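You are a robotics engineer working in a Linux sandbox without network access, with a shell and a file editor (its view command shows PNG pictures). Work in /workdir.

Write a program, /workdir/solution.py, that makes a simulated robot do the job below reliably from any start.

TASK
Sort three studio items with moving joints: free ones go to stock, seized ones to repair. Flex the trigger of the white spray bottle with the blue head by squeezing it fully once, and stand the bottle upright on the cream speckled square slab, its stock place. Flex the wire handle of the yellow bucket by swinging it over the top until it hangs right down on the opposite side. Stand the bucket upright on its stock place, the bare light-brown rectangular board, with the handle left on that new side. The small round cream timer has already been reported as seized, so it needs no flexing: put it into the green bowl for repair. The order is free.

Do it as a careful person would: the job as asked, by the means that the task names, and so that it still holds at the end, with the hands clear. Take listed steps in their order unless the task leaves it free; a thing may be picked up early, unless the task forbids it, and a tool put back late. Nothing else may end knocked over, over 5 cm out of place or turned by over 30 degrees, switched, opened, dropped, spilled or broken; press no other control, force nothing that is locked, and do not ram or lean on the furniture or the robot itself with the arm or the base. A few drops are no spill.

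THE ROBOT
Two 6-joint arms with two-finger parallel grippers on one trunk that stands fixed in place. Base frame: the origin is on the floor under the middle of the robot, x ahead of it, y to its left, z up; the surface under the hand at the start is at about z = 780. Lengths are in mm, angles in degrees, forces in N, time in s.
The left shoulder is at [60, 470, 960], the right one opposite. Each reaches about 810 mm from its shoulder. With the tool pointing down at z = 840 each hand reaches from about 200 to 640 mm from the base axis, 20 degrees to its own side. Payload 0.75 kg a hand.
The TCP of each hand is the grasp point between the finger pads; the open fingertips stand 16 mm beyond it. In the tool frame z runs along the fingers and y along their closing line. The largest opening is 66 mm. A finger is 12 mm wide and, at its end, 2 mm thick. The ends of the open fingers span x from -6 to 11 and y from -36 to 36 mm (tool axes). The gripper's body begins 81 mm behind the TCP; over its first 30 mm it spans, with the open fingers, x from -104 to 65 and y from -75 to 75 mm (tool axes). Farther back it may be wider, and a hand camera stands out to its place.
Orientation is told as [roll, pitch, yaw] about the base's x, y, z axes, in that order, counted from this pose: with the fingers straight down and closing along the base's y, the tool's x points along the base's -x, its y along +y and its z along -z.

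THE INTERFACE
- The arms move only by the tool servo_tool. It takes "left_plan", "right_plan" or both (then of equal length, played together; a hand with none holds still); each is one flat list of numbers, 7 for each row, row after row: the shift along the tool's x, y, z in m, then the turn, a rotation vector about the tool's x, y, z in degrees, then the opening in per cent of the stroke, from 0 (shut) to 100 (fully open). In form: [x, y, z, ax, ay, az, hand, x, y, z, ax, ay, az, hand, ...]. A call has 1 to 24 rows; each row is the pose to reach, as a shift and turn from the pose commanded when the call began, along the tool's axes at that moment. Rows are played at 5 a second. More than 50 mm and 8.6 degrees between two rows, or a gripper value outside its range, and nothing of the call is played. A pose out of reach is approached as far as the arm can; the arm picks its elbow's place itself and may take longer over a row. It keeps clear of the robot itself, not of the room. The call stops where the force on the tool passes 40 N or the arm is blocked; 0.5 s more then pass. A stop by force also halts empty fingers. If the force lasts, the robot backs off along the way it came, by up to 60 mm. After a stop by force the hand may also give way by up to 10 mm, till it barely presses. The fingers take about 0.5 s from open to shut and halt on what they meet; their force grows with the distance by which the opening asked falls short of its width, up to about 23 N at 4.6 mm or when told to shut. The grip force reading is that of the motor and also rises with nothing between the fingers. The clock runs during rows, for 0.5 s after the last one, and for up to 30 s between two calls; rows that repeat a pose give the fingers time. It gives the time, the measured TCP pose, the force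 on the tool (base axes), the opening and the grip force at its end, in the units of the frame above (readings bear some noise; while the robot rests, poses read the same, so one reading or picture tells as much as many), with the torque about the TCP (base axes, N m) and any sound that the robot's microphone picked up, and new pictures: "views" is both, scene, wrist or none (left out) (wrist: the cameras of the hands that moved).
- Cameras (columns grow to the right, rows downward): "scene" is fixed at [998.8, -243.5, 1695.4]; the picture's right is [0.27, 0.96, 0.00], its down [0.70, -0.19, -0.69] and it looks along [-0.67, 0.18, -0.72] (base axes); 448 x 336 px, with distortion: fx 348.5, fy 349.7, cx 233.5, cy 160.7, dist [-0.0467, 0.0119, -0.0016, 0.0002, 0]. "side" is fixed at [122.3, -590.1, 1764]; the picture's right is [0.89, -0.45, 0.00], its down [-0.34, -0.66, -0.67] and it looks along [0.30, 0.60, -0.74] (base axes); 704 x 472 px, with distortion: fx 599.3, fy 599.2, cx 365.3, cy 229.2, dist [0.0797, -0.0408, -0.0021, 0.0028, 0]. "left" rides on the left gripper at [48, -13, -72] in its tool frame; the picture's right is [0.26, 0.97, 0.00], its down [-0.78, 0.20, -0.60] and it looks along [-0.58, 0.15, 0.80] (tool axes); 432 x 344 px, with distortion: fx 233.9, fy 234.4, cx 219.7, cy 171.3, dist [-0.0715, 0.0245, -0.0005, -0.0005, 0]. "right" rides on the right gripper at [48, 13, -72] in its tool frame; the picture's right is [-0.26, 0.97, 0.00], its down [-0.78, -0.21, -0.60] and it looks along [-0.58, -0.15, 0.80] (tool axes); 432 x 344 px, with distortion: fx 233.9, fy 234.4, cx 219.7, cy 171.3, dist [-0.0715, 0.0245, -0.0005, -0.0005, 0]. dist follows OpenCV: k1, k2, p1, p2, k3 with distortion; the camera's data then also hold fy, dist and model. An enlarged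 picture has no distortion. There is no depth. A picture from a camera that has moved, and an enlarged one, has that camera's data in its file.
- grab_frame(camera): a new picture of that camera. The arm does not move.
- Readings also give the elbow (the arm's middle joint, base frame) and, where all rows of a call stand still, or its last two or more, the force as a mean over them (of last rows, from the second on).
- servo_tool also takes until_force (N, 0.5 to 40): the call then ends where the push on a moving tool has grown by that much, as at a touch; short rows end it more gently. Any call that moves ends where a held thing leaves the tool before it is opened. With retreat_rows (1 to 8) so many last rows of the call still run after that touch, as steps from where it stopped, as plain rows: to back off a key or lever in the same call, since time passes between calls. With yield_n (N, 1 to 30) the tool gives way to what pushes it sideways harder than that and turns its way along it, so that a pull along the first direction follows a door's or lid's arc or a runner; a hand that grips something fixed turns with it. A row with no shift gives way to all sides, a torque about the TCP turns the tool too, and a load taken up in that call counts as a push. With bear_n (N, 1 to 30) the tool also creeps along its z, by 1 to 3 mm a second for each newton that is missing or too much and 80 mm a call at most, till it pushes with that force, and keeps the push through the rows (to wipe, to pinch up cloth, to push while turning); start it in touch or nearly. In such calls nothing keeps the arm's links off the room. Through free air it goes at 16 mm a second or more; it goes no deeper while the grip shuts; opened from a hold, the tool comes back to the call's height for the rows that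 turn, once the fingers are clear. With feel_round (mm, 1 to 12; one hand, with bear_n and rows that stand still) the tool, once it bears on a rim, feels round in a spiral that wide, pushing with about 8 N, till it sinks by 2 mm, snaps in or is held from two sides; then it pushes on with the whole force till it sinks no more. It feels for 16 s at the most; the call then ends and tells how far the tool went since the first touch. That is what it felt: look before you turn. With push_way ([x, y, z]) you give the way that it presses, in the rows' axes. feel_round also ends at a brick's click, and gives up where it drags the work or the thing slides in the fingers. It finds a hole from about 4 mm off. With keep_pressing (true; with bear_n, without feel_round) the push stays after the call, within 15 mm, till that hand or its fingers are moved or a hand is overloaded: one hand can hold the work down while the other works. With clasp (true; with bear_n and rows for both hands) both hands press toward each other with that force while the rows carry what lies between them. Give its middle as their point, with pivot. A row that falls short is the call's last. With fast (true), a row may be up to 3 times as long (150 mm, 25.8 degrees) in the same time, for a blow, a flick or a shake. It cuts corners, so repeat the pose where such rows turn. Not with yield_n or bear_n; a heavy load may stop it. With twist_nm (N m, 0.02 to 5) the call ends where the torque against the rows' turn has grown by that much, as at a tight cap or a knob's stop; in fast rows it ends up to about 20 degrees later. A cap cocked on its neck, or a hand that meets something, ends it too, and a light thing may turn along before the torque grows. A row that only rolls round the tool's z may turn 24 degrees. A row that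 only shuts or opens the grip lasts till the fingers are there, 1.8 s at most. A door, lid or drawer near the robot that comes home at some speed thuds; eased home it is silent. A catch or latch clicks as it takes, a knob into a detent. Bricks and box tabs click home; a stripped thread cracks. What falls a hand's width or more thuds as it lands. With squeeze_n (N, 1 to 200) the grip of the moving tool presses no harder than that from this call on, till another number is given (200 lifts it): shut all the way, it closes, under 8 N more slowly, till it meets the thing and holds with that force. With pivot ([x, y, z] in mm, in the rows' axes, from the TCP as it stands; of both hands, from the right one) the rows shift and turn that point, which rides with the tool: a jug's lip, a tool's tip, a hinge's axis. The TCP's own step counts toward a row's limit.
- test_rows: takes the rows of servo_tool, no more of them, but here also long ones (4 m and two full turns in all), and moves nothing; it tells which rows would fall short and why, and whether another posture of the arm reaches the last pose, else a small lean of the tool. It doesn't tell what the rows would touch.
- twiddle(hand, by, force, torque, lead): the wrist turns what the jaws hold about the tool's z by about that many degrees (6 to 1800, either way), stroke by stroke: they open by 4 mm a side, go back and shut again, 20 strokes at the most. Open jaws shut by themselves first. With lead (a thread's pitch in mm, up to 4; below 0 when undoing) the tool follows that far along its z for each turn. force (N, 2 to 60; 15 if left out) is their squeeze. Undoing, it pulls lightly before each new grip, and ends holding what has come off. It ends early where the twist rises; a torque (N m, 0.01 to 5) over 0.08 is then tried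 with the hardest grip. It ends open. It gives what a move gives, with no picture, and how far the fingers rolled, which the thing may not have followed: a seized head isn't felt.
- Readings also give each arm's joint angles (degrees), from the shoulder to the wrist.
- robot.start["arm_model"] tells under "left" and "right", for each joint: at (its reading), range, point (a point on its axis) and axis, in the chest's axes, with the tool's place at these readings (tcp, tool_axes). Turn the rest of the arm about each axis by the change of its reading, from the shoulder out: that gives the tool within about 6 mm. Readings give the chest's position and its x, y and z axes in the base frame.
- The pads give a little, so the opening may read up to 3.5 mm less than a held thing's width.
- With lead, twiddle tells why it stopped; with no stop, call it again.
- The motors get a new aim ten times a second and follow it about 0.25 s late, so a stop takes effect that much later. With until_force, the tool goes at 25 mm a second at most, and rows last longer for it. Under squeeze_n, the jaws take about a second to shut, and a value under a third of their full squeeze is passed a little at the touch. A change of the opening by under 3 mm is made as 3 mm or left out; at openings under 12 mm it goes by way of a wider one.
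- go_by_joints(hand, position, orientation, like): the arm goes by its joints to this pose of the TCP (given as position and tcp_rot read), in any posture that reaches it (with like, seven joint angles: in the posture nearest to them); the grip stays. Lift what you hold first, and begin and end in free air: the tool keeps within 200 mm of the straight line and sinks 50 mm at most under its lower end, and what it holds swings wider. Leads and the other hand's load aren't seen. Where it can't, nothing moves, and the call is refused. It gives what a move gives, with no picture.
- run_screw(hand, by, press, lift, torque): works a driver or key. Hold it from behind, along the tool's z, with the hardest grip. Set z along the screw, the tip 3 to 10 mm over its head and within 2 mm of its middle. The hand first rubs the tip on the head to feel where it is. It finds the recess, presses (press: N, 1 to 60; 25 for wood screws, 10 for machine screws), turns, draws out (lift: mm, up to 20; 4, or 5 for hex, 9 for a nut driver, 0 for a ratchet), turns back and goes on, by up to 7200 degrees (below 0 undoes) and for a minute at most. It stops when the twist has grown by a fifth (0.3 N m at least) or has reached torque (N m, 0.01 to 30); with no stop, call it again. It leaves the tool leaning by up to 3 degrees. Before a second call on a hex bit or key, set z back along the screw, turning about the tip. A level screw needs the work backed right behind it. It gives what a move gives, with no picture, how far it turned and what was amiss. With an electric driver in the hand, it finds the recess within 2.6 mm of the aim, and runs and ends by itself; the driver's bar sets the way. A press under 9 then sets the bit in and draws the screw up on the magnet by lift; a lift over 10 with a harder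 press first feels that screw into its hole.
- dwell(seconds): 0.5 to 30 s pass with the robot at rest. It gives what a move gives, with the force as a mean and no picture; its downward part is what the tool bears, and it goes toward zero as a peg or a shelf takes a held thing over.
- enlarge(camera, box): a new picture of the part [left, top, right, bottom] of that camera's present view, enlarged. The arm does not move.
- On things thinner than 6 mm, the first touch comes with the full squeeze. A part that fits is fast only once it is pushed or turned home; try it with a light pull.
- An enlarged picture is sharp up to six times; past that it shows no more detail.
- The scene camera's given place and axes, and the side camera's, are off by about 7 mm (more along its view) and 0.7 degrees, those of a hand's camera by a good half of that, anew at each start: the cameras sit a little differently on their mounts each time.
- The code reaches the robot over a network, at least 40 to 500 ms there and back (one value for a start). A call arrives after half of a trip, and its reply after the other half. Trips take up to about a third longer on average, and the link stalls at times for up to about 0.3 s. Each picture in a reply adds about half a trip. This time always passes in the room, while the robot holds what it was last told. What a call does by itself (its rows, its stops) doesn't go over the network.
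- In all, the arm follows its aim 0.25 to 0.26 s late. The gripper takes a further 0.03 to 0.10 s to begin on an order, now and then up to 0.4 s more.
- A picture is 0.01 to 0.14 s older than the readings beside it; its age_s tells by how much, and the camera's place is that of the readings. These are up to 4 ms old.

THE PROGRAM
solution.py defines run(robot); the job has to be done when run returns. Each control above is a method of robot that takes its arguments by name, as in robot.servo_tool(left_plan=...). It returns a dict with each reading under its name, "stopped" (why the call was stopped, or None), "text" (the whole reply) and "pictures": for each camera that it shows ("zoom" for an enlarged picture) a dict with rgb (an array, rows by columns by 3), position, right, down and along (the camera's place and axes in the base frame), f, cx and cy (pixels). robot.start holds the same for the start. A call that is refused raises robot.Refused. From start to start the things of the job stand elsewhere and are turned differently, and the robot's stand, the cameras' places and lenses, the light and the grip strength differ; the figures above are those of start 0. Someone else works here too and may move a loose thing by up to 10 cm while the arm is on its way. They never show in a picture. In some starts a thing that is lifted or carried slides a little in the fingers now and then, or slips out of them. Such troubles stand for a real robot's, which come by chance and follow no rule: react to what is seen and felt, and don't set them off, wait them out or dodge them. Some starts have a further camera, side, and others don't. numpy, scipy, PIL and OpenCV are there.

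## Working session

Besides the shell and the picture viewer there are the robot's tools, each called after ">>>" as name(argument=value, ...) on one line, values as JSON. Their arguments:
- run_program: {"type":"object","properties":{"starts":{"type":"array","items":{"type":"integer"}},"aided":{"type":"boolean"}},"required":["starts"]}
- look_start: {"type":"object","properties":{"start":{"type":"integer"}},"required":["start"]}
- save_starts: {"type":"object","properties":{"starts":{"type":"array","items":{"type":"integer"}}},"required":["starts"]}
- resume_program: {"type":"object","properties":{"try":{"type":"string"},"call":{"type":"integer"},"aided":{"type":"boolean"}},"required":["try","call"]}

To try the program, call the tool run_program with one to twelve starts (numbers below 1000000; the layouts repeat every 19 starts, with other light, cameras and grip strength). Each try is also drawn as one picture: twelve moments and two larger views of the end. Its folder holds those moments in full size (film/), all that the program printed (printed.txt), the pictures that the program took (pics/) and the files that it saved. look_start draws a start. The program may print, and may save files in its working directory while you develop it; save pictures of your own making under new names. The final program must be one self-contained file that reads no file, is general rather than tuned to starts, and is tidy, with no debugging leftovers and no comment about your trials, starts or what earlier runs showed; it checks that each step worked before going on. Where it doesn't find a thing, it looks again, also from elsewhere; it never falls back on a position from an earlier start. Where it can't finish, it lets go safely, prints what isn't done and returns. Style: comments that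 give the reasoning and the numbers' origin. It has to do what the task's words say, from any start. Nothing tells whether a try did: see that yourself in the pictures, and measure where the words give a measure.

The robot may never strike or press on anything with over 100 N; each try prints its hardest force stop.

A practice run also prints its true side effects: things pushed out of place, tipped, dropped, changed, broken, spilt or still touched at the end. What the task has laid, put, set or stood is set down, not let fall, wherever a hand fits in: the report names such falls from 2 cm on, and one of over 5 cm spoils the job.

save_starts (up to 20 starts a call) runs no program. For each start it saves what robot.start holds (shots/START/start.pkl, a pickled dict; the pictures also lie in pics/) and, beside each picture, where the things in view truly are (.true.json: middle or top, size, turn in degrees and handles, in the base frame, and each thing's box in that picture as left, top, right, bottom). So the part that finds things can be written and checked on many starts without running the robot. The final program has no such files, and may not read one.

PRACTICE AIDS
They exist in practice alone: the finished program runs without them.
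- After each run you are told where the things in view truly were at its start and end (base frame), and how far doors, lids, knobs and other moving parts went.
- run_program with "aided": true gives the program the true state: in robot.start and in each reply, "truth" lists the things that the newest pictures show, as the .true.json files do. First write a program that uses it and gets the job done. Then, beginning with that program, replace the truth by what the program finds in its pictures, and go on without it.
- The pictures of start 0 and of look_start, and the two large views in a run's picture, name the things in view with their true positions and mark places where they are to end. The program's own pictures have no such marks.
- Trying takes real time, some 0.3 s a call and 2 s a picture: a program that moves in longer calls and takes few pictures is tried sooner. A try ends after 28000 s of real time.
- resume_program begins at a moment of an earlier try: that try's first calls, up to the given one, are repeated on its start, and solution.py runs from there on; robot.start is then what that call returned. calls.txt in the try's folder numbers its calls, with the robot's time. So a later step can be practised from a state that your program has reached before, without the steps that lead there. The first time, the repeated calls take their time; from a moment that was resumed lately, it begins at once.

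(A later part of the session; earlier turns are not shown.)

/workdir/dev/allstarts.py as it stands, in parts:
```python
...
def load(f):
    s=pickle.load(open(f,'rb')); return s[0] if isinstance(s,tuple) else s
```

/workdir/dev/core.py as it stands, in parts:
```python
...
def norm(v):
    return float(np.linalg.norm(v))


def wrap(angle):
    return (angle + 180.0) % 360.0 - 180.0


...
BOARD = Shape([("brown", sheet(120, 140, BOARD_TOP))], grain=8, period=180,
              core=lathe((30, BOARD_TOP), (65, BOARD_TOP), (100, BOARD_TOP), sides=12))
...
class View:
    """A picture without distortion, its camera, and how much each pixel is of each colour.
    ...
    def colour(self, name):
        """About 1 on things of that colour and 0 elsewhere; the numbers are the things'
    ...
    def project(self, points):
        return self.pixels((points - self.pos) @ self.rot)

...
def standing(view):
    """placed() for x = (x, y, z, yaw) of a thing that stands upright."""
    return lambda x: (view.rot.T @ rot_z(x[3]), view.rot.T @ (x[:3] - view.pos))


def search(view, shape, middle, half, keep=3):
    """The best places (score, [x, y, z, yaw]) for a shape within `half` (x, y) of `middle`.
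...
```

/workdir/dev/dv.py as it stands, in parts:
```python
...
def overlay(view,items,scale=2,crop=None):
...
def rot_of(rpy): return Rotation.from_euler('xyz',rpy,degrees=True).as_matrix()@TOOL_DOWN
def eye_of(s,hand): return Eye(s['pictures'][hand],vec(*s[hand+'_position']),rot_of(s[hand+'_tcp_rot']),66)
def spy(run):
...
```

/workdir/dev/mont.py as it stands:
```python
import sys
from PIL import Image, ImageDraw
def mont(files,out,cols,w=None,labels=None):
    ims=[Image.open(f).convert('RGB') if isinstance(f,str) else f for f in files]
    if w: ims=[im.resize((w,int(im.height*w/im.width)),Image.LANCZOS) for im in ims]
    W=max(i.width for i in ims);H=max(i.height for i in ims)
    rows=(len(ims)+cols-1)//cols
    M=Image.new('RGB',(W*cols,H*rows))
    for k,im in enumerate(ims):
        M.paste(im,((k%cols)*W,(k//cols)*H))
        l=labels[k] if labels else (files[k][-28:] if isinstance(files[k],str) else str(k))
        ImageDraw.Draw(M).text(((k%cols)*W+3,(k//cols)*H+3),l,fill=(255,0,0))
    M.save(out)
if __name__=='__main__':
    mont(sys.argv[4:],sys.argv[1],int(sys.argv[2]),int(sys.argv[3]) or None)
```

>>> run_program(starts=[328,329,331,332,333,334,335,336], aided=true)

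```text
start 328: the program ran to its end; ended at 346 s after 315 calls; force stops 0; side effects: none; picture: runs/056_start328/film.png
truly, at the start (base frame, mm): kitchen timer middle [313.0, 160.0, 797.0], turned 102.0 degrees; scrap bowl middle [373.0, 400.0, 806.0], turned 15.0 degrees; reclaim bucket handle middle [347.0, -290.0, 1018.0], turned to 93.0 degrees (shut 93.0, open -93.0); trigger of the water sprayer middle [570.0, 42.0, 939.0], turned to -0.0 degrees (shut 0.0, open 22.0); water sprayer middle [570.0, 13.0, 882.0], turned -90.0 degrees; kiln shelf middle [510.0, 220.0, 785.0], turned -90.0 degrees; reclaim bucket middle [480.0, -290.0, 912.0], turned -90.0 degrees; spare board middle [400.0, -30.0, 783.0], turned -90.0 degrees
truly, at the end (base frame, mm): kitchen timer middle [373.0, 404.0, 804.0], turned 138.0 degrees; scrap bowl middle [371.0, 400.0, 806.0], turned 15.0 degrees; reclaim bucket handle middle [519.0, -88.0, 1025.0], turned to -93.0 degrees (shut 93.0, open -93.0); trigger of the water sprayer middle [507.0, 265.0, 949.0], turned to -0.0 degrees (shut 0.0, open 22.0); water sprayer middle [507.0, 236.0, 892.0], turned -89.0 degrees; kiln shelf middle [510.0, 220.0, 785.0], turned -90.0 degrees; reclaim bucket middle [401.0, -28.0, 919.0], turned -117.0 degrees; spare board middle [400.0, -30.0, 783.0], turned -90.0 degrees; dial middle [373.0, 404.0, 835.0], turned to 0.0 degrees (shut 0.0, open 355.0)
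truly, parts that move: reclaim bucket handle turns from 93 (shut) to -93 (open) degrees: 93 at the start, -93 to 93 on the way, -93 at the end; trigger of the water sprayer turns from 0 (shut) to 22 (open) degrees: -0 at the start, -0 to 22 on the way, -0 at the end; dial turns from 0 (shut) to 355 (open) degrees: 0 at the start, 0 to 0 on the way, 0 at the end
done: timer into the bowl
done: spray bottle flexed and on the slab
done: bucket handle swung over and bucket on the board

start 329: the program ran to its end; ended at 359 s after 322 calls; force stops 0; side effects: none; picture: runs/056_start329/film.png
truly, at the start (base frame, mm): kitchen timer middle [320.0, 220.0, 797.0], turned 49.0 degrees; scrap bowl middle [294.0, 367.0, 806.0], turned 178.0 degrees; reclaim bucket handle middle [297.0, -240.0, 1018.0], turned to 93.0 degrees (shut 93.0, open -93.0); trigger of the water sprayer middle [520.0, 103.0, 939.0], turned to -0.0 degrees (shut 0.0, open 22.0); water sprayer middle [521.0, 74.0, 882.0], turned -87.0 degrees; kiln shelf middle [490.0, 301.0, 785.0], turned 104.0 degrees; reclaim bucket middle [430.0, -240.0, 912.0], turned -90.0 degrees; spare board middle [350.0, 20.0, 783.0], turned -90.0 degrees; dial middle [320.0, 220.0, 828.0], turned to 0.0 degrees (shut 0.0, open 355.0); pat of clay middle [553.0, -496.0, 800.0], turned -2.0 degrees; pat of clay middle [553.0, -400.0, 800.0], turned -90.0 degrees
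truly, at the end (base frame, mm): kitchen timer middle [298.0, 366.0, 804.0], turned 69.0 degrees; scrap bowl middle [294.0, 367.0, 806.0], turned 178.0 degrees; reclaim bucket handle middle [448.0, -22.0, 1025.0], turned to -93.0 degrees (shut 93.0, open -93.0); trigger of the water sprayer middle [491.0, 344.0, 949.0], turned to -0.0 degrees (shut 0.0, open 22.0); water sprayer middle [492.0, 314.0, 892.0], turned -88.0 degrees; kiln shelf middle [490.0, 301.0, 785.0], turned 104.0 degrees; reclaim bucket middle [330.0, 38.0, 919.0], turned -117.0 degrees; spare board middle [350.0, 20.0, 783.0], turned -90.0 degrees; dial middle [298.0, 366.0, 835.0], turned to 0.0 degrees (shut 0.0, open 355.0); pat of clay middle [553.0, -496.0, 800.0], turned -2.0 degrees; pat of clay middle [553.0, -400.0, 800.0], turned -90.0 degrees
truly, parts that move: reclaim bucket handle turns from 93 (shut) to -93 (open) degrees: 93 at the start, -93 to 93 on the way, -93 at the end; trigger of the water sprayer turns from 0 (shut) to 22 (open) degrees: -0 at the start, -0 to 22 on the way, -0 at the end; dial turns from 0 (shut) to 355 (open) degrees: 0 at the start, 0 to 0 on the way, 0 at the end
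done: timer into the bowl
done: spray bottle flexed and on the slab
done: bucket handle swung over and bucket on the board

start 331: the program ran to its end; ended at 450 s after 299 calls; force stops 0; side effects: none; picture: runs/056_start331/film.png
truly, at the start (base frame, mm): kitchen timer middle [363.0, 283.0, 797.0], turned 42.0 degrees; scrap bowl middle [445.0, 443.0, 806.0], turned 1.0 degrees; reclaim bucket handle middle [347.0, -240.0, 1018.0], turned to 93.0 degrees (shut 93.0, open -93.0); trigger of the water sprayer middle [570.0, 92.0, 939.0], turned to -0.0 degrees (shut 0.0, open 22.0); water sprayer middle [570.0, 63.0, 882.0], turned -90.0 degrees; kiln shelf middle [510.0, 270.0, 785.0], turned -90.0 degrees; reclaim bucket middle [480.0, -240.0, 912.0], turned -90.0 degrees; spare board middle [400.0, 20.0, 783.0], turned -90.0 degrees; dial middle [363.0, 283.0, 828.0], turned to 0.0 degrees (shut 0.0, open 355.0)
truly, at the end (base frame, mm): kitchen timer middle [444.0, 444.0, 804.0], turned 68.0 degrees; scrap bowl middle [444.0, 443.0, 806.0], turned 1.0 degrees; reclaim bucket handle middle [516.0, -50.0, 1025.0], turned to -93.0 degrees (shut 93.0, open -93.0); trigger of the water sprayer middle [510.0, 317.0, 949.0], turned to -0.0 degrees (shut 0.0, open 22.0); water sprayer middle [511.0, 288.0, 892.0], turned -88.0 degrees; kiln shelf middle [510.0, 270.0, 785.0], turned -90.0 degrees; reclaim bucket middle [404.0, 20.0, 919.0], turned -122.0 degrees; spare board middle [400.0, 20.0, 783.0], turned -90.0 degrees; dial middle [444.0, 444.0, 835.0], turned to 0.0 degrees (shut 0.0, open 355.0)
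truly, parts that move: reclaim bucket handle turns from 93 (shut) to -93 (open) degrees: 93 at the start, -93 to 93 on the way, -93 at the end; trigger of the water sprayer turns from 0 (shut) to 22 (open) degrees: -0 at the start, -0 to 22 on the way, -0 at the end; dial turns from 0 (shut) to 355 (open) degrees: 0 at the start, 0 to 0 on the way, 0 at the end
done: timer into the bowl
done: spray bottle flexed and on the slab
done: bucket handle swung over and bucket on the board

start 332: the program ran to its end; ended at 277 s after 301 calls; force stops 0; side effects: none; picture: runs/056_start332/film.png
truly, at the start (base frame, mm): kitchen timer middle [273.0, 227.0, 797.0], turned 109.0 degrees; scrap bowl middle [302.0, 491.0, 806.0], turned 40.0 degrees; reclaim bucket handle middle [297.0, -240.0, 1018.0], turned to 93.0 degrees (shut 93.0, open -93.0); trigger of the water sprayer middle [520.0, 92.0, 939.0], turned to -0.0 degrees (shut 0.0, open 22.0); water sprayer middle [520.0, 63.0, 882.0], turned -90.0 degrees; kiln shelf middle [494.0, 289.0, 785.0], turned 87.0 degrees; reclaim bucket middle [430.0, -240.0, 912.0], turned -90.0 degrees; spare board middle [350.0, 20.0, 783.0], turned -90.0 degrees; dial middle [273.0, 227.0, 828.0], turned to 0.0 degrees (shut 0.0, open 355.0); pat of clay middle [553.0, -496.0, 800.0], turned -2.0 degrees; pat of clay middle [553.0, -400.0, 800.0], turned -90.0 degrees
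truly, at the end (base frame, mm): kitchen timer middle [302.0, 491.0, 804.0], turned 161.0 degrees; scrap bowl middle [302.0, 491.0, 806.0], turned 40.0 degrees; reclaim bucket handle middle [475.0, -21.0, 1025.0], turned to -93.0 degrees (shut 93.0, open -93.0); trigger of the water sprayer middle [499.0, 326.0, 949.0], turned to -0.0 degrees (shut 0.0, open 22.0); water sprayer middle [499.0, 297.0, 892.0], turned -90.0 degrees; kiln shelf middle [494.0, 289.0, 785.0], turned 87.0 degrees; reclaim bucket middle [349.0, 22.0, 919.0], turned -109.0 degrees; spare board middle [350.0, 20.0, 783.0], turned -90.0 degrees; dial middle [302.0, 491.0, 835.0], turned to 0.0 degrees (shut 0.0, open 355.0); pat of clay middle [553.0, -496.0, 800.0], turned -2.0 degrees; pat of clay middle [553.0, -400.0, 800.0], turned -90.0 degrees
truly, parts that move: reclaim bucket handle turns from 93 (shut) to -93 (open) degrees: 93 at the start, -93 to 93 on the way, -93 at the end; trigger of the water sprayer turns from 0 (shut) to 22 (open) degrees: -0 at the start, -0 to 22 on the way, -0 at the end; dial turns from 0 (shut) to 355 (open) degrees: 0 at the start, 0 to 0 on the way, 0 at the end
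done: timer into the bowl
done: spray bottle flexed and on the slab
done: bucket handle swung over and bucket on the board

start 333: the program ran to its end; ended at 389 s after 295 calls; force stops 0; side effects: none; picture: runs/056_start333/film.png
truly, at the start (base frame, mm): kitchen timer middle [373.0, 285.0, 797.0], turned 162.0 degrees; scrap bowl middle [339.0, 500.0, 806.0], turned -101.0 degrees; reclaim bucket handle middle [297.0, -240.0, 1018.0], turned to 93.0 degrees (shut 93.0, open -93.0); trigger of the water sprayer middle [520.0, 92.0, 939.0], turned to -0.0 degrees (shut 0.0, open 22.0); water sprayer middle [520.0, 63.0, 882.0], turned -90.0 degrees; kiln shelf middle [527.0, 269.0, 785.0], turned 94.0 degrees; reclaim bucket middle [430.0, -240.0, 912.0], turned -90.0 degrees; spare board middle [350.0, 20.0, 783.0], turned -90.0 degrees; dial middle [373.0, 285.0, 828.0], turned to 0.0 degrees (shut 0.0, open 355.0); pat of clay middle [553.0, -496.0, 800.0], turned -2.0 degrees; pat of clay middle [553.0, -400.0, 800.0], turned -90.0 degrees
truly, at the end (base frame, mm): kitchen timer middle [341.0, 501.0, 804.0], turned -159.0 degrees; scrap bowl middle [339.0, 500.0, 806.0], turned -101.0 degrees; reclaim bucket handle middle [466.0, -34.0, 1025.0], turned to -93.0 degrees (shut 93.0, open -93.0); trigger of the water sprayer middle [526.0, 308.0, 949.0], turned to -0.0 degrees (shut 0.0, open 22.0); water sprayer middle [525.0, 279.0, 892.0], turned -92.0 degrees; kiln shelf middle [527.0, 269.0, 785.0], turned 94.0 degrees; reclaim bucket middle [344.0, 17.0, 919.0], turned -113.0 degrees; spare board middle [350.0, 20.0, 783.0], turned -90.0 degrees; dial middle [341.0, 501.0, 835.0], turned to 0.0 degrees (shut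 0.0, open 355.0); pat of clay middle [553.0, -496.0, 800.0], turned -2.0 degrees; pat of clay middle [553.0, -400.0, 800.0], turned -90.0 degrees
truly, parts that move: reclaim bucket handle turns from 93 (shut) to -93 (open) degrees: 93 at the start, -93 to 93 on the way, -93 at the end; trigger of the water sprayer turns from 0 (shut) to 22 (open) degrees: -0 at the start, -0 to 22 on the way, -0 at the end; dial turns from 0 (shut) to 355 (open) degrees: 0 at the start, 0 to 0 on the way, 0 at the end
done: timer into the bowl
done: spray bottle flexed and on the slab
done: bucket handle swung over and bucket on the board

start 334: the program ran to its end; ended at 481 s after 357 calls; force stops 0; side effects: none; picture: runs/056_start334/film.png
truly, at the start (base frame, mm): kitchen timer middle [267.0, 285.0, 797.0], turned -44.0 degrees; scrap bowl middle [271.0, 427.0, 806.0], turned 3.0 degrees; reclaim bucket handle middle [297.0, -190.0, 1018.0], turned to 93.0 degrees (shut 93.0, open -93.0); trigger of the water sprayer middle [520.0, 142.0, 939.0], turned to -0.0 degrees (shut 0.0, open 22.0); water sprayer middle [520.0, 113.0, 882.0], turned -90.0 degrees; kiln shelf middle [479.0, 397.0, 785.0], turned 160.0 degrees; reclaim bucket middle [430.0, -190.0, 912.0], turned -90.0 degrees; spare board middle [350.0, 70.0, 783.0], turned -90.0 degrees; dial middle [267.0, 285.0, 828.0], turned to 0.0 degrees (shut 0.0, open 355.0); pat of clay middle [553.0, -446.0, 800.0], turned -2.0 degrees
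truly, at the end (base frame, mm): kitchen timer middle [272.0, 428.0, 804.0], turned -12.0 degrees; scrap bowl middle [271.0, 427.0, 806.0], turned 3.0 degrees; reclaim bucket handle middle [420.0, -18.0, 1025.0], turned to -93.0 degrees (shut 93.0, open -93.0); trigger of the water sprayer middle [464.0, 442.0, 949.0], turned to -0.0 degrees (shut 0.0, open 22.0); water sprayer middle [473.0, 414.0, 892.0], turned -73.0 degrees; kiln shelf middle [479.0, 397.0, 785.0], turned 160.0 degrees; reclaim bucket middle [343.0, 90.0, 919.0], turned -144.0 degrees; spare board middle [350.0, 70.0, 783.0], turned -90.0 degrees; dial middle [272.0, 428.0, 835.0], turned to 0.0 degrees (shut 0.0, open 355.0); pat of clay middle [553.0, -446.0, 800.0], turned -2.0 degrees
truly, parts that move: reclaim bucket handle turns from 93 (shut) to -93 (open) degrees: 93 at the start, -93 to 93 on the way, -93 at the end; trigger of the water sprayer turns from 0 (shut) to 22 (open) degrees: -0 at the start, -0 to 22 on the way, -0 at the end; dial turns from 0 (shut) to 355 (open) degrees: 0 at the start, 0 to 0 on the way, 0 at the end
done: timer into the bowl
done: spray bottle flexed and on the slab
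bucket handle swung over and bucket on the board: the right arm was stopped: stopped in row 6 (right hand): the held thing left the tool; the commanded pose is now the measured one; looking again
done: bucket handle swung over and bucket on the board

start 335: the program ran to its end; ended at 348 s after 289 calls; force stops 0; side effects: none; picture: runs/056_start335/film.png
truly, at the start (base frame, mm): kitchen timer middle [272.0, 221.0, 797.0], turned 138.0 degrees; scrap bowl middle [300.0, 360.0, 806.0], turned -90.0 degrees; reclaim bucket handle middle [297.0, -240.0, 1018.0], turned to 93.0 degrees (shut 93.0, open -93.0); trigger of the water sprayer middle [531.0, 71.0, 939.0], turned to -0.0 degrees (shut 0.0, open 22.0); water sprayer middle [528.0, 42.0, 882.0], turned -97.0 degrees; kiln shelf middle [499.0, 316.0, 785.0], turned 175.0 degrees; reclaim bucket middle [430.0, -240.0, 912.0], turned -90.0 degrees; spare board middle [350.0, 20.0, 783.0], turned -90.0 degrees; dial middle [272.0, 221.0, 828.0], turned to 0.0 degrees (shut 0.0, open 355.0); pat of clay middle [553.0, -496.0, 800.0], turned -2.0 degrees; pat of clay middle [553.0, -400.0, 800.0], turned -90.0 degrees
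truly, at the end (base frame, mm): kitchen timer middle [300.0, 362.0, 804.0], turned 164.0 degrees; scrap bowl middle [300.0, 360.0, 806.0], turned -90.0 degrees; reclaim bucket handle middle [479.0, -27.0, 1025.0], turned to -93.0 degrees (shut 93.0, open -93.0); trigger of the water sprayer middle [492.0, 357.0, 949.0], turned to -0.0 degrees (shut 0.0, open 22.0); water sprayer middle [498.0, 328.0, 892.0], turned -78.0 degrees; kiln shelf middle [499.0, 316.0, 785.0], turned 175.0 degrees; reclaim bucket middle [354.0, 17.0, 919.0], turned -110.0 degrees; spare board middle [350.0, 20.0, 783.0], turned -90.0 degrees; dial middle [300.0, 362.0, 835.0], turned to 0.0 degrees (shut 0.0, open 355.0); pat of clay middle [553.0, -496.0, 800.0], turned -2.0 degrees; pat of clay middle [553.0, -400.0, 800.0], turned -90.0 degrees
truly, parts that move: reclaim bucket handle turns from 93 (shut) to -93 (open) degrees: 93 at the start, -93 to 93 on the way, -93 at the end; trigger of the water sprayer turns from 0 (shut) to 22 (open) degrees: -0 at the start, -0 to 22 on the way, -0 at the end; dial turns from 0 (shut) to 355 (open) degrees: 0 at the start, 0 to 0 on the way, 0 at the end
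done: timer into the bowl
done: spray bottle flexed and on the slab
done: bucket handle swung over and bucket on the board

start 336: the program ran to its end; ended at 346 s after 358 calls; force stops 0; side effects: none; picture: runs/056_start336/film.png
truly, at the start (base frame, mm): kitchen timer middle [307.0, 208.0, 797.0], turned 171.0 degrees; scrap bowl middle [287.0, 426.0, 806.0], turned 15.0 degrees; reclaim bucket handle middle [297.0, -240.0, 1018.0], turned to 93.0 degrees (shut 93.0, open -93.0); trigger of the water sprayer middle [520.0, 92.0, 939.0], turned to -0.0 degrees (shut 0.0, open 22.0); water sprayer middle [520.0, 63.0, 882.0], turned -90.0 degrees; kiln shelf middle [534.0, 284.0, 785.0], turned -174.0 degrees; reclaim bucket middle [430.0, -240.0, 912.0], turned -90.0 degrees; spare board middle [350.0, 20.0, 783.0], turned -90.0 degrees; dial middle [307.0, 208.0, 828.0], turned to 0.0 degrees (shut 0.0, open 355.0); pat of clay middle [553.0, -496.0, 800.0], turned -2.0 degrees; pat of clay middle [553.0, -400.0, 800.0], turned -90.0 degrees
truly, at the end (base frame, mm): kitchen timer middle [291.0, 424.0, 804.0], turned -154.0 degrees; scrap bowl middle [287.0, 426.0, 806.0], turned 15.0 degrees; reclaim bucket handle middle [466.0, -51.0, 1025.0], turned to -93.0 degrees (shut 93.0, open -93.0); trigger of the water sprayer middle [536.0, 322.0, 949.0], turned to -0.0 degrees (shut 0.0, open 22.0); water sprayer middle [535.0, 292.0, 892.0], turned -93.0 degrees; kiln shelf middle [534.0, 284.0, 785.0], turned -174.0 degrees; reclaim bucket middle [353.0, 19.0, 919.0], turned -122.0 degrees; spare board middle [350.0, 20.0, 783.0], turned -90.0 degrees; dial middle [291.0, 424.0, 835.0], turned to 0.0 degrees (shut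 0.0, open 355.0); pat of clay middle [553.0, -496.0, 800.0], turned -2.0 degrees; pat of clay middle [553.0, -400.0, 800.0], turned -90.0 degrees
truly, parts that move: reclaim bucket handle turns from 93 (shut) to -93 (open) degrees: 93 at the start, -93 to 93 on the way, -93 at the end; trigger of the water sprayer turns from 0 (shut) to 22 (open) degrees: -0 at the start, -0 to 22 on the way, -0 at the end; dial turns from 0 (shut) to 355 (open) degrees: 0 at the start, 0 to 0 on the way, 0 at the end
done: timer into the bowl
done: spray bottle flexed and on the slab
done: bucket handle swung over and bucket on the board
```

```bash
cd /workdir; cp dev/core.py dev/fallback_v2.py; for s in 329 334; do echo == $s; awk '/picked \(.handle/{f=1} f' runs/056_start$s/log.txt | grep -v "follow\|TRUE handle" | cut -c1-175 | head -64; done; grep -h "sight.*\(board\|bucket\)" runs/056_start329/log.txt | head -8
```

```text
== 329
229 275s picked ('handle', 18.0, np.float64(31.973161560626977)) p [ 426.8 -235.1 1190.2] q [ 18. -10.  91.  39.  61. -99.] gap 17.0 grip 32.8 F [-14.8  -2.8 -14.9]
230 275s   TRUE bucket [ 427. -243.  942.  -87.    0.]
236 288s   TRUE bucket [ 345.   14.  933. -115.    0.]
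237 288s confirm board True
241 288s hanging [ -4.9 -11.4   0.   -0.9  -0.1   0. ]
245 295s   TRUE bucket [ 349.   27.  932. -115.    1.]
252 295s   sight scene board 0.32 [503.7   7.5 780.3   1.2] err [153.7 -12.5]
256 295s   TRUE bucket [ 348.   27.  930. -115.    1.]
256 295s   sight side board 0.56 [331.4  40.7 780.3  89.8] err [-18.6  20.7]
256 295s confirm board False
258 295s hanging [ 21.1 -10.4   0.    1.   -1.1   0. ]
262 307s   TRUE bucket [ 329.   38.  935. -115.    1.]
267 307s   sight scene board 0.38 [361.3 155.2 780.3  89.8] err [ 11.3 135.2]
271 307s   sight side board 0.52 [331.4  40.7 780.3  89.8] err [-18.6  20.7]
271 307s confirm board True
273 307s   TRUE bucket [ 329.   40.  935. -115.    1.]
273 307s hanging [-0.1 -1.7  0.  -0.5 -0.6  0. ]
275 317s STOP stopped in row 10 (right hand): the force on the tool changed by as much as was asked; the commanded pose now 
276 318s set_down level 1169.3 p [ 331.4   47.8 1178.2] q [ 73.  19.  59. -40.  60.   1.] gap 16.8 grip 33.0 F [-0.5 -3.7 -7.2]
277 318s   TRUE bucket [ 330.   39.  920. -116.    0.]
278 320s fingers right (30.0,) {} p [ 331.2   47.6 1178.6] q [ 73.  19.  59. -40.  60.   1.] gap 29.8 grip 0.0 F [-0.1  0.4 -4.4]
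302 350s travel right p [ 301.8 -470.1 1152.2] q [ -0. -19.  92.   0. 108.  -0.] gap 29.8 grip 0.1 F [13.5  1.7  8.3]
308 350s   sight scene board 0.39 [341.2 135.4 780.3  -0.2] err [ -8.8 115.4]
312 350s   sight side board 0.54 [351.3  20.7 780.4  -0.3] err [1.3 0.7]
312 350s confirm board True
314 350s   sight scene bucket 0.72 [336.8  38.4 780.4 -13.6] err [6.8 0.4]
316 350s   sight side bucket 0.89 [327.   37.9 780.6 -16.7] err [-3.  -0.1]
318 350s   sight scene bucket 0.87 [332.9  26.7 788.6 -14.8] err [  2.9 -11.3]
320 350s   sight side bucket 0.90 [331.8  38.9 786.7   1.2] err [1.8 0.9]
322 350s match_handle 1 -27.220570814053374 [0.71, -27.22, 93.0]
322 350s PRINT done: bucket handle swung over and bucket on the board
== 334
296 404s picked ('handle', 18.0, np.float64(31.399662893927598)) p [ 420.7 -176.9 1200.2] q [ 19.  28.  38.  59. 112. -32.] gap 17.2 grip 28.1 F [-24.6  -7.3 -19.7]
297 404s   TRUE bucket [ 427. -180.  944.  -88.    0.]
301 414s   TRUE bucket [ 343.   83.  946. -143.    2.]
302 414s confirm board True
306 414s hanging [ 8.6 -1.2  0.   1.5 -2.1  0. ]
309 422s   TRUE bucket [ 343.   91.  946. -144.    1.]
310 422s confirm board True
314 422s hanging [ 6.9  4.4  0.   0.5 -1.   0. ]
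316 432s STOP stopped in row 14 (right hand): the force on the tool changed by as much as was asked; the commanded pose now 
317 433s set_down level 1176.3 p [ 342.2   93.6 1177.2] q [63. 25. 48.  3. 53. 42.] gap 16.9 grip 28.0 F [4.6 7.6 2.9]
318 433s   TRUE bucket [ 341.   89.  921. -144.    1.]
319 436s fingers right (30.0,) {} p [ 342.1   94.2 1178.3] q [63. 25. 48.  3. 52. 42.] gap 29.9 grip 0.0 F [-0.5 -2.1 -3.8]
320 436s   TRUE bucket [ 343.   91.  919. -144.    0.]
343 472s travel right p [ 301.9 -472.1 1155. ] q [ -1. -19.  91.   1. 108.  -1.] gap 29.9 grip 0.0 F [-0.1  0.1 -8. ]
345 472s confirm board True
347 472s   sight scene bucket 0.74 [326.3 108.7 780.9   4.7] err [-16.7  18.7]
349 472s   sight side bucket 0.88 [334.9  83.3 780.4   6.2] err [-8.1 -6.7]
351 472s   sight scene bucket 0.80 [330.1 104.  787.5  -6.2] err [-12.9  14. ]
353 472s   sight side bucket 0.91 [339.5  87.5 786.6   1.8] err [-3.5 -2.5]
355 472s match_handle 1 -54.04226001787018 [0.47, -27.04, 93.0]
357 472s match_handle 1 -54.04226001787018 [0.95, -54.04, 93.0]
357 472s PRINT done: bucket handle swung over and bucket on the board
20 0s   sight scene bucket 0.54 [ 438.2 -247.2  780.2    1.6] err [ 8.2 -7.2]
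22 0s   sight side bucket 0.96 [ 430.8 -239.8  779.8   -2.2] err [0.8 0.2]
24 0s   sight scene board 0.71 [350.3   7.3 780.3  -0.1] err [  0.3 -12.7]
26 0s   sight side board 0.82 [351.   20.5 780.2  -0.2] err [1.  0.5]
171 201s   sight scene bucket 0.54 [ 438.2 -247.4  780.2   -5.2] err [ 8.2 -7.4]
173 201s   sight side bucket 0.96 [ 430.8 -239.8  779.9   -1.4] err [0.8 0.2]
252 295s   sight scene board 0.32 [503.7   7.5 780.3   1.2] err [153.7 -12.5]
256 295s   sight side board 0.56 [331.4  40.7 780.3  89.8] err [-18.6  20.7]
```

```bash
cd /workdir; grep -v "follow\|TRUE handle\|timer\|bowl\|slab\|bottle" runs/056_start334/log.txt | cut -c1-165 | awk '$1<297' | grep -v "fingers left\|travel left\|grip \[" | head -70; grep -h "hanging" runs/056*/log.txt | tr '\n' ' '
```

```text
20 0s   sight scene bucket 0.77 [ 420.4 -178.4  781.2   15.8] err [-9.6 11.6]
22 0s   sight side bucket 0.93 [ 428.2 -191.6  780.1   -0.3] err [-1.8 -1.6]
26 0s   sight scene board 0.47 [317.5 109.2 780.   90.4] err [-32.5  39.2]
30 0s   sight side board 0.62 [349.4  71.  781.3   0.2] err [-0.6  1. ]
61 69s STOP stopped in row 18 (left hand): the force on the tool changed by as much as was asked; the commanded pose now l
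62 70s set_down level 824.7 p [272.4 427.7 824.3] q [ 13.  -5. 148.  -3.  35.   5.] gap 60.7 grip 28.0 F [-2.   0.2 -5.9]
96 124s   TRUE trigger [22.]
100 129s   TRUE trigger [-0.]
147 213s STOP stopped in row 7 (left hand): the force on the tool changed by as much as was asked; the commanded pose now li
148 214s set_down level 945.7 p [468.7 386.6 947.5] q [ 32.  14. 141.  52. -68. -16.] gap 30.1 grip 28.2 F [ 4.5 -3.  -9.8]
166 232s confirm board True
168 232s   sight scene bucket 0.78 [ 420.3 -178.5  781.1   18.3] err [-9.7 11.5]
170 232s   sight side bucket 0.95 [ 428.4 -191.3  780.2   -0.4] err [-1.6 -1.3]
171 251s travel right p [ 160.7 -144.5 1086.7] q [100.   6.  97. -54. 106.  17.] gap 66.0 grip 0.0 F [-0.1  1.6  6.1]
172 251s   track bucket True [ 430.5 -197.3  778.2    0.    -1.6    0.8    0.4] sup 0.73
172 251s match_handle -1 0.0 [0.9, 0.0, -93.0]
172 251s plan ('right', (array([ 424.3, -184.9,  780.7,    0. ]), 1, -15, 35, 'board', -55))
173 253s travel right p [ 160.9 -144.3 1085.1] q [100.   6.  98. -54. 106.  17.] gap 66.0 grip 0.1 F [-1.4  1.   6.3]
174 253s   track bucket+h True [ 432.2 -194.6  781.4   -0.6   -1.4    0.3    0.9] sup 0.77
176 256s   track bucket+h True [ 430.9 -192.4  780.8   -0.1   -1.8    0.3    0.8] sup 0.59
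178 259s   track bucket+h True [ 431.3 -191.9  780.5    0.2   -1.7    0.3    0.8] sup 0.60
180 261s   track bucket+h True [ 431.4 -191.6  780.3    0.4   -1.7    0.1    0.8] sup 0.61
180 261s close_in bucket err [-0.   1.  -0.1]
182 261s confirm bucket True
184 264s   track bucket+h True [ 431.8 -191.6  780.3    0.5   -1.7    0.1    0.8] sup 0.62
193 278s fingers right (30.0,) {} p [ 320.  -181.4 1095.2] q [ 76.   1. 105. -66.  86.  10.] gap 30.1 grip 0.3 F [-1.9  1.  -6.3]
196 280s   TRUE bucket [ 430. -192.  912.  -89.    0.]
218 302s confirm board True
220 308s fingers right (0,) {} p [ 422.7 -186.5 1170.1] q [ 18.  23.  52.  56. 107. -40.] gap 18.0 grip 28.0 F [14.9  3.6  3.6]
222 311s STOP stopped in row 6 (right hand): the held thing left the tool; the commanded pose is now the measured one
222 311s PRINT bucket handle swung over and bucket on the board: the right arm was stopped: stopped in row 6 (right hand): the held thing left the tool; the commande
223 313s fingers right (14.0,) {} p [ 420.7 -186.5 1201.5] q [ 18.  26.  42.  59. 112. -33.] gap 14.1 grip 0.0 F [7.5 2.8 5.1]
224 313s   TRUE bucket [ 427. -181.  912.  -89.    0.]
226 320s travel right p [ 302.4 -471.3 1157.8] q [ -0. -19.  90.   0. 109.  -1.] gap 14.1 grip 0.1 F [10.4  1.4  9.5]
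228 320s confirm board True
230 320s   sight scene bucket 0.80 [ 417.1 -168.9  781.    19.8] err [-9.9 12.1]
232 320s   sight side bucket 0.96 [ 425.  -182.   780.2   -0.1] err [-2. -1.]
233 329s travel right p [ 301.9 -136.2 1239.1] q [ 79.   9.  64. -64. 103. -21.] gap 66.0 grip 0.0 F [ -3.6 -15.  -10.6]
234 329s   track bucket True [ 429.8 -179.8  778.1    0.6   -0.1    0.6   -0. ] sup 0.48
234 329s match_handle 0 0.4815790041568846 [0.62, 3.48, -8.0]
236 329s match_handle 1 0.4815790041568846 [0.41, -11.52, 93.0]
238 329s match_handle 1 0.4815790041568846 [0.49, 24.48, 93.0]
239 336s travel right p [ 163.4 -136.5 1084.1] q [100.   7.  96. -55. 106.  16.] gap 66.0 grip 0.0 F [-0.8 15.4  0.4]
240 336s   track bucket True [ 427.1 -188.3  778.9    0.5   -1.6    0.7    0.4] sup 0.73
240 336s match_handle -1 0.4815790041568846 [0.89, 0.48, -93.0]
240 336s plan ('right', (array([ 421.1, -175.4,  780.6,    0.5]), 1, -15, 35, 'board', -55))
241 338s travel right p [ 156.7 -137.5 1086.5] q [100.   7.  96. -54. 106.  17.] gap 66.0 grip 0.1 F [ 0.6  3.3 -3.7]
242 338s   track bucket+h True [ 428.5 -186.   781.2    0.2   -1.5    0.3    0.7] sup 0.77
244 341s   track bucket+h True [ 427.  -185.2  781.     0.2   -1.7    0.2    0.3] sup 0.57
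246 344s   track bucket+h True [ 427.5 -183.9  780.5    0.7   -1.7    0.1    0.3] sup 0.60
250 348s   track bucket+h True [ 427.8 -183.8  780.5    0.9   -1.7   -0.     0.3] sup 0.60
250 348s close_in bucket err [0.2 0.4 0.9]
252 348s confirm bucket True
257 356s   track bucket+h True [ 428.2 -183.8  780.4    1.    -1.7   -0.1    0.2] sup 0.62
266 370s fingers right (30.0,) {} p [ 319.9 -175.9 1098.4] q [ 76.   1. 104. -66.  86.  10.] gap 30.1 grip 0.5 F [-1.   1.4 -7.1]
291 394s confirm board True
293 400s fingers right (0,) {} p [ 420.3 -176.8 1169.1] q [ 19.  24.  51.  57. 108. -40.] gap 17.2 grip 28.3 F [14.7  4.4  3.8]
296 404s picked ('handle', 18.0, np.float64(31.399662893927598)) p [ 420.7 -176.9 1200.2] q [ 19.  28.  38.  59. 112. -32.] gap 17.2 grip 28.1 F [-24.6  -7.3 -19.7]
246 283s hanging [-2.  27.2  0.   1.6  0.2  0. ] 255 291s hanging [ 8.5 -0.9  0.   0.7 -0.4  0. ] 264 298s hanging [ 0.8  7.2  0.   0.6 -0.1  0. ] 241 288s hanging [ -4.9 -11.4   0.   -0.9  -0.1   0. ] 258 295s hanging [ 21.1 -10.4   0.    1.   -1.1   0. ] 273 307s hanging [-0.1 -1.7  0.  -0.5 -0.6  0. ] 238 356s hanging [  4.1 -12.    0.    0.2   0.1   0. ] 256 374s hanging [ 3.5  3.2  0.   0.7 -0.1  0. ] 229 232s hanging [-10.3  15.2   0.    1.1   0.1   0. ] 249 238s hanging [ 0.3  0.2  0.   0.5 -0.   0. ] 236 307s hanging [-2.   2.6  0.   1.2  1.   0. ] 306 414s hanging [ 8.6 -1.2  0.   1.5 -2.1  0. ] 314 422s hanging [ 6.9  4.4  0.   0.5 -1.   0. ] 239 294s hanging [-5.  26.1  0.   1.9  1.6  0. ] 247 300s hanging [-0.9  0.   0.   1.2  1.9  0. ] 259 263s hanging [19.6 14.7  0.   2.3 -0.   0. ] 280 274s hanging [-0.5  4.5  0.   1.9  0.3  0. ] 298 282s hanging [4.3 3.3 0.  1.1 0.3 0. ] 
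```

```bash
cd /workdir/dev; cat > t_board.py <<'E'
from dv import *
import re,os
ims=[];lab=[];rows=[]
for d in sorted(glob.glob('/workdir/runs/0[345]*/log.txt')):
    if d.split('/')[3][:3] not in('035','043','047','056'): continue
    L=[l for l in open(d) if re.match(r'\d+ 0s   sight (scene|side) board',l)][:2]
    first,pics=pickle.load(open(d.replace('log.txt','spy.pkl'),'rb')); P={n:(kw,p,th) for n,name,kw,p,th in pics}
    for l in L:
        g=re.match(r'(\d+) \S+\s+sight (scene|side) board (\S+) \[(.*?)\]',l); n=int(g[1]); x=np.array(g[4].split(),float); q=float(g[3])
        rows.append((g[2],q,abs(wrap(2*x[3])/2),d[-11:-8]))
        if q<.6 or abs(wrap(2*x[3])/2)>10:
            tint=View(first['pictures'][g[2]]).tint; best=None
            for k in range(n-4,n+1):
                if k in P and 'zoom' in P[k][1] and P[k][0]['camera']==g[2]:
                    z=View(P[k][1]['zoom'],tint); e=norm(z.project(x[:3])-z.size/2)
                    if best is None or e<best[0]: best=(e,z)
            z=best[1]; ims+=[overlay(z,[(BOARD,standing(z)(x))],1),Image.fromarray(np.uint8(np.clip(z.colour('brown')*60+70,0,255))).convert('RGB')]; lab+=[f'{d[-11:-8]} {g[2]} {q}','']
for cam in('scene','side'): print(cam,[(r[3],r[1],round(r[2])) for r in sorted(rows,key=lambda r:r[1]) if r[0]==cam][:14])
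mont(ims[:24],'m.png',6,300,lab)
E
python3 t_board.py
```

```text
scene [('326', 0.41, 0), ('334', 0.47, 90), ('327', 0.5, 0), ('317', 0.54, 1), ('316', 0.55, 0), ('316', 0.55, 0), ('328', 0.55, 0), ('328', 0.55, 0), ('313', 0.56, 0), ('312', 0.61, 0), ('324', 0.61, 0), ('336', 0.67, 0), ('323', 0.7, 0), ('329', 0.7, 0)]
side [('331', 0.5, 0), ('305', 0.51, 0), ('305', 0.51, 0), ('326', 0.52, 1), ('334', 0.62, 0), ('323', 0.63, 0), ('336', 0.65, 0), ('327', 0.66, 0), ('307', 0.69, 0), ('307', 0.69, 0), ('316', 0.7, 0), ('316', 0.7, 0), ('333', 0.7, 0), ('328', 0.71, 0)]
```

View /workdir/dev/m.png

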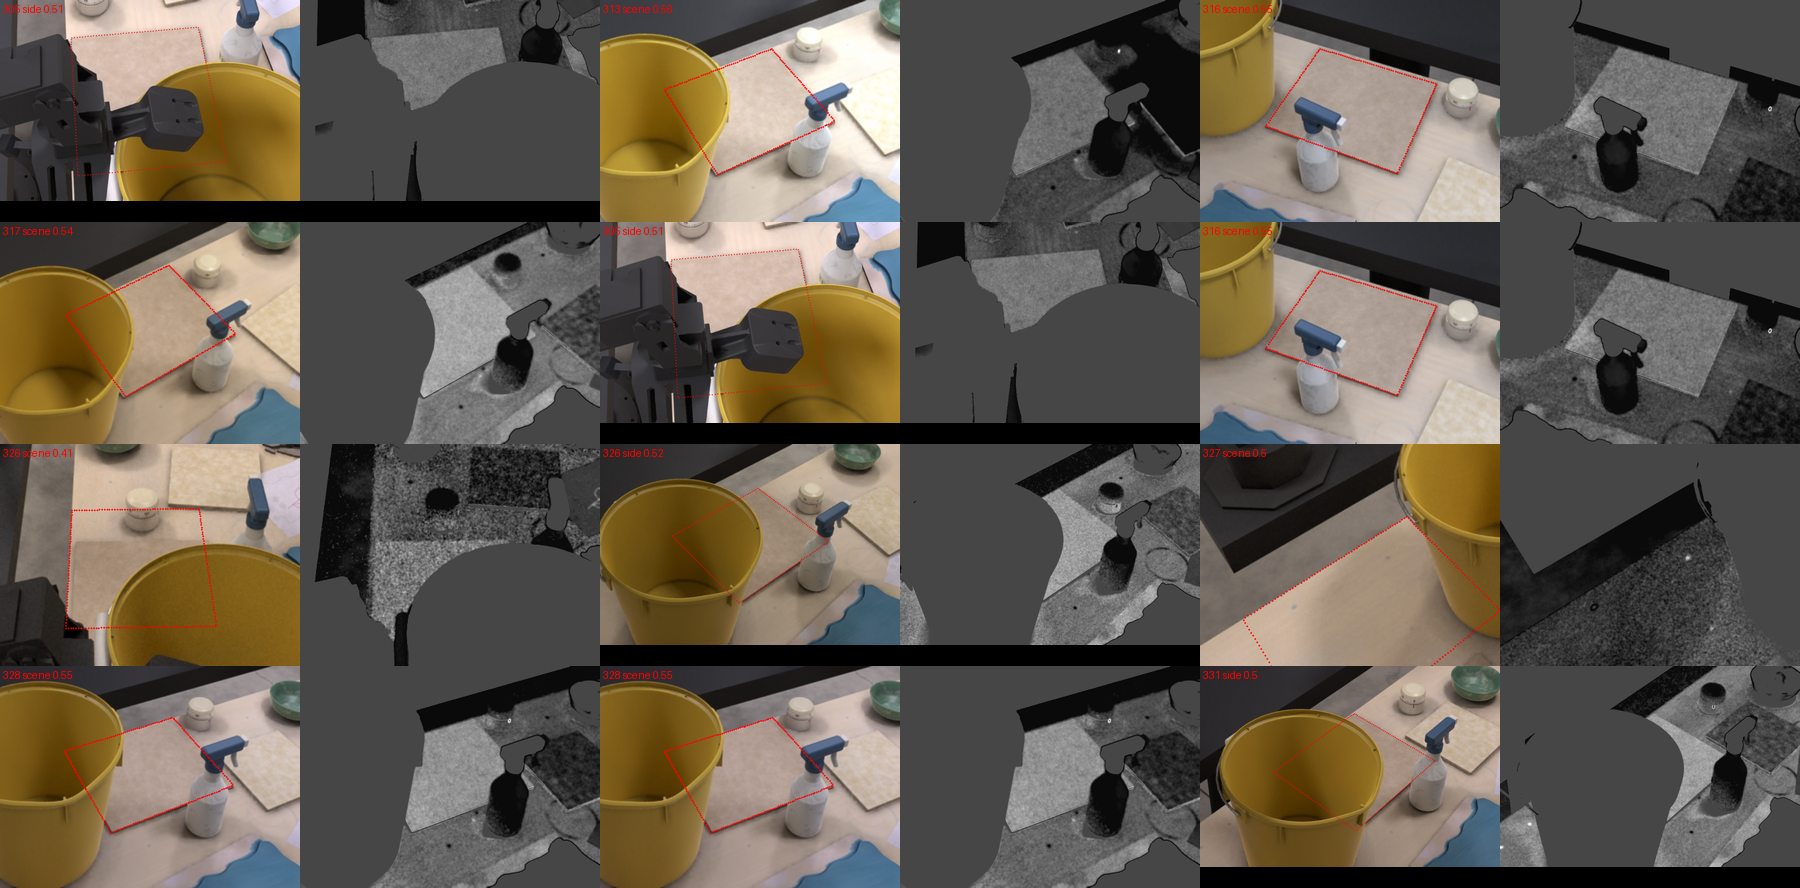

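```bash
cd /workdir; python3 - <<'E'
import re,glob,collections
R=collections.defaultdict(list)
for f in sorted(glob.glob('runs/0[345]*/log.txt')):
    h=93
    for l in open(f):
        m=re.search(r'TRUE handle \[(.*)\]',l)
        if m: h=float(m[1])
        m=re.search(r'match_handle (\S+) \S+ \[(\S+),',l)
        if m:
            side=int(m[1]); true=-1 if h>80 else 1 if h<-80 else 0
            R[side,side==true].append((float(m[2]),f[5:17]))
for k in sorted(R):
    r=sorted(R[k]); print(k,len(r),r[:6] if k[1] else r[-6:], 'median',r[len(r)//2][0])
E
```

```text
(-1, True) 41 [(0.76, '035_start313'), (0.77, '035_start321'), (0.78, '056_start335'), (0.79, '047_start328'), (0.79, '056_start328'), (0.81, '047_start327')] median 0.89
(0, False) 6 [(0.4, '043_start318'), (0.4, '047_start324'), (0.48, '034_start213'), (0.49, '033_start213'), (0.5, '047_start324'), (0.62, '056_start334')] median 0.49
(0, True) 6 [(0.79, '035_start318'), (0.82, '035_start318'), (0.84, '035_start318'), (0.84, '035_start318'), (0.85, '035_start318'), (0.87, '035_start307')] median 0.84
(1, False) 8 [(0.33, '047_start324'), (0.35, '047_start324'), (0.41, '056_start334'), (0.49, '056_start334'), (0.75, '034_start213'), (0.78, '034_start213')] median 0.41
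(1, True) 70 [(0.0, '035_start314'), (0.0, '035_start319'), (0.0, '035_start320'), (0.0, '043_start314'), (0.0, '043_start318'), (0.0, '043_start320')] median 0.62
```

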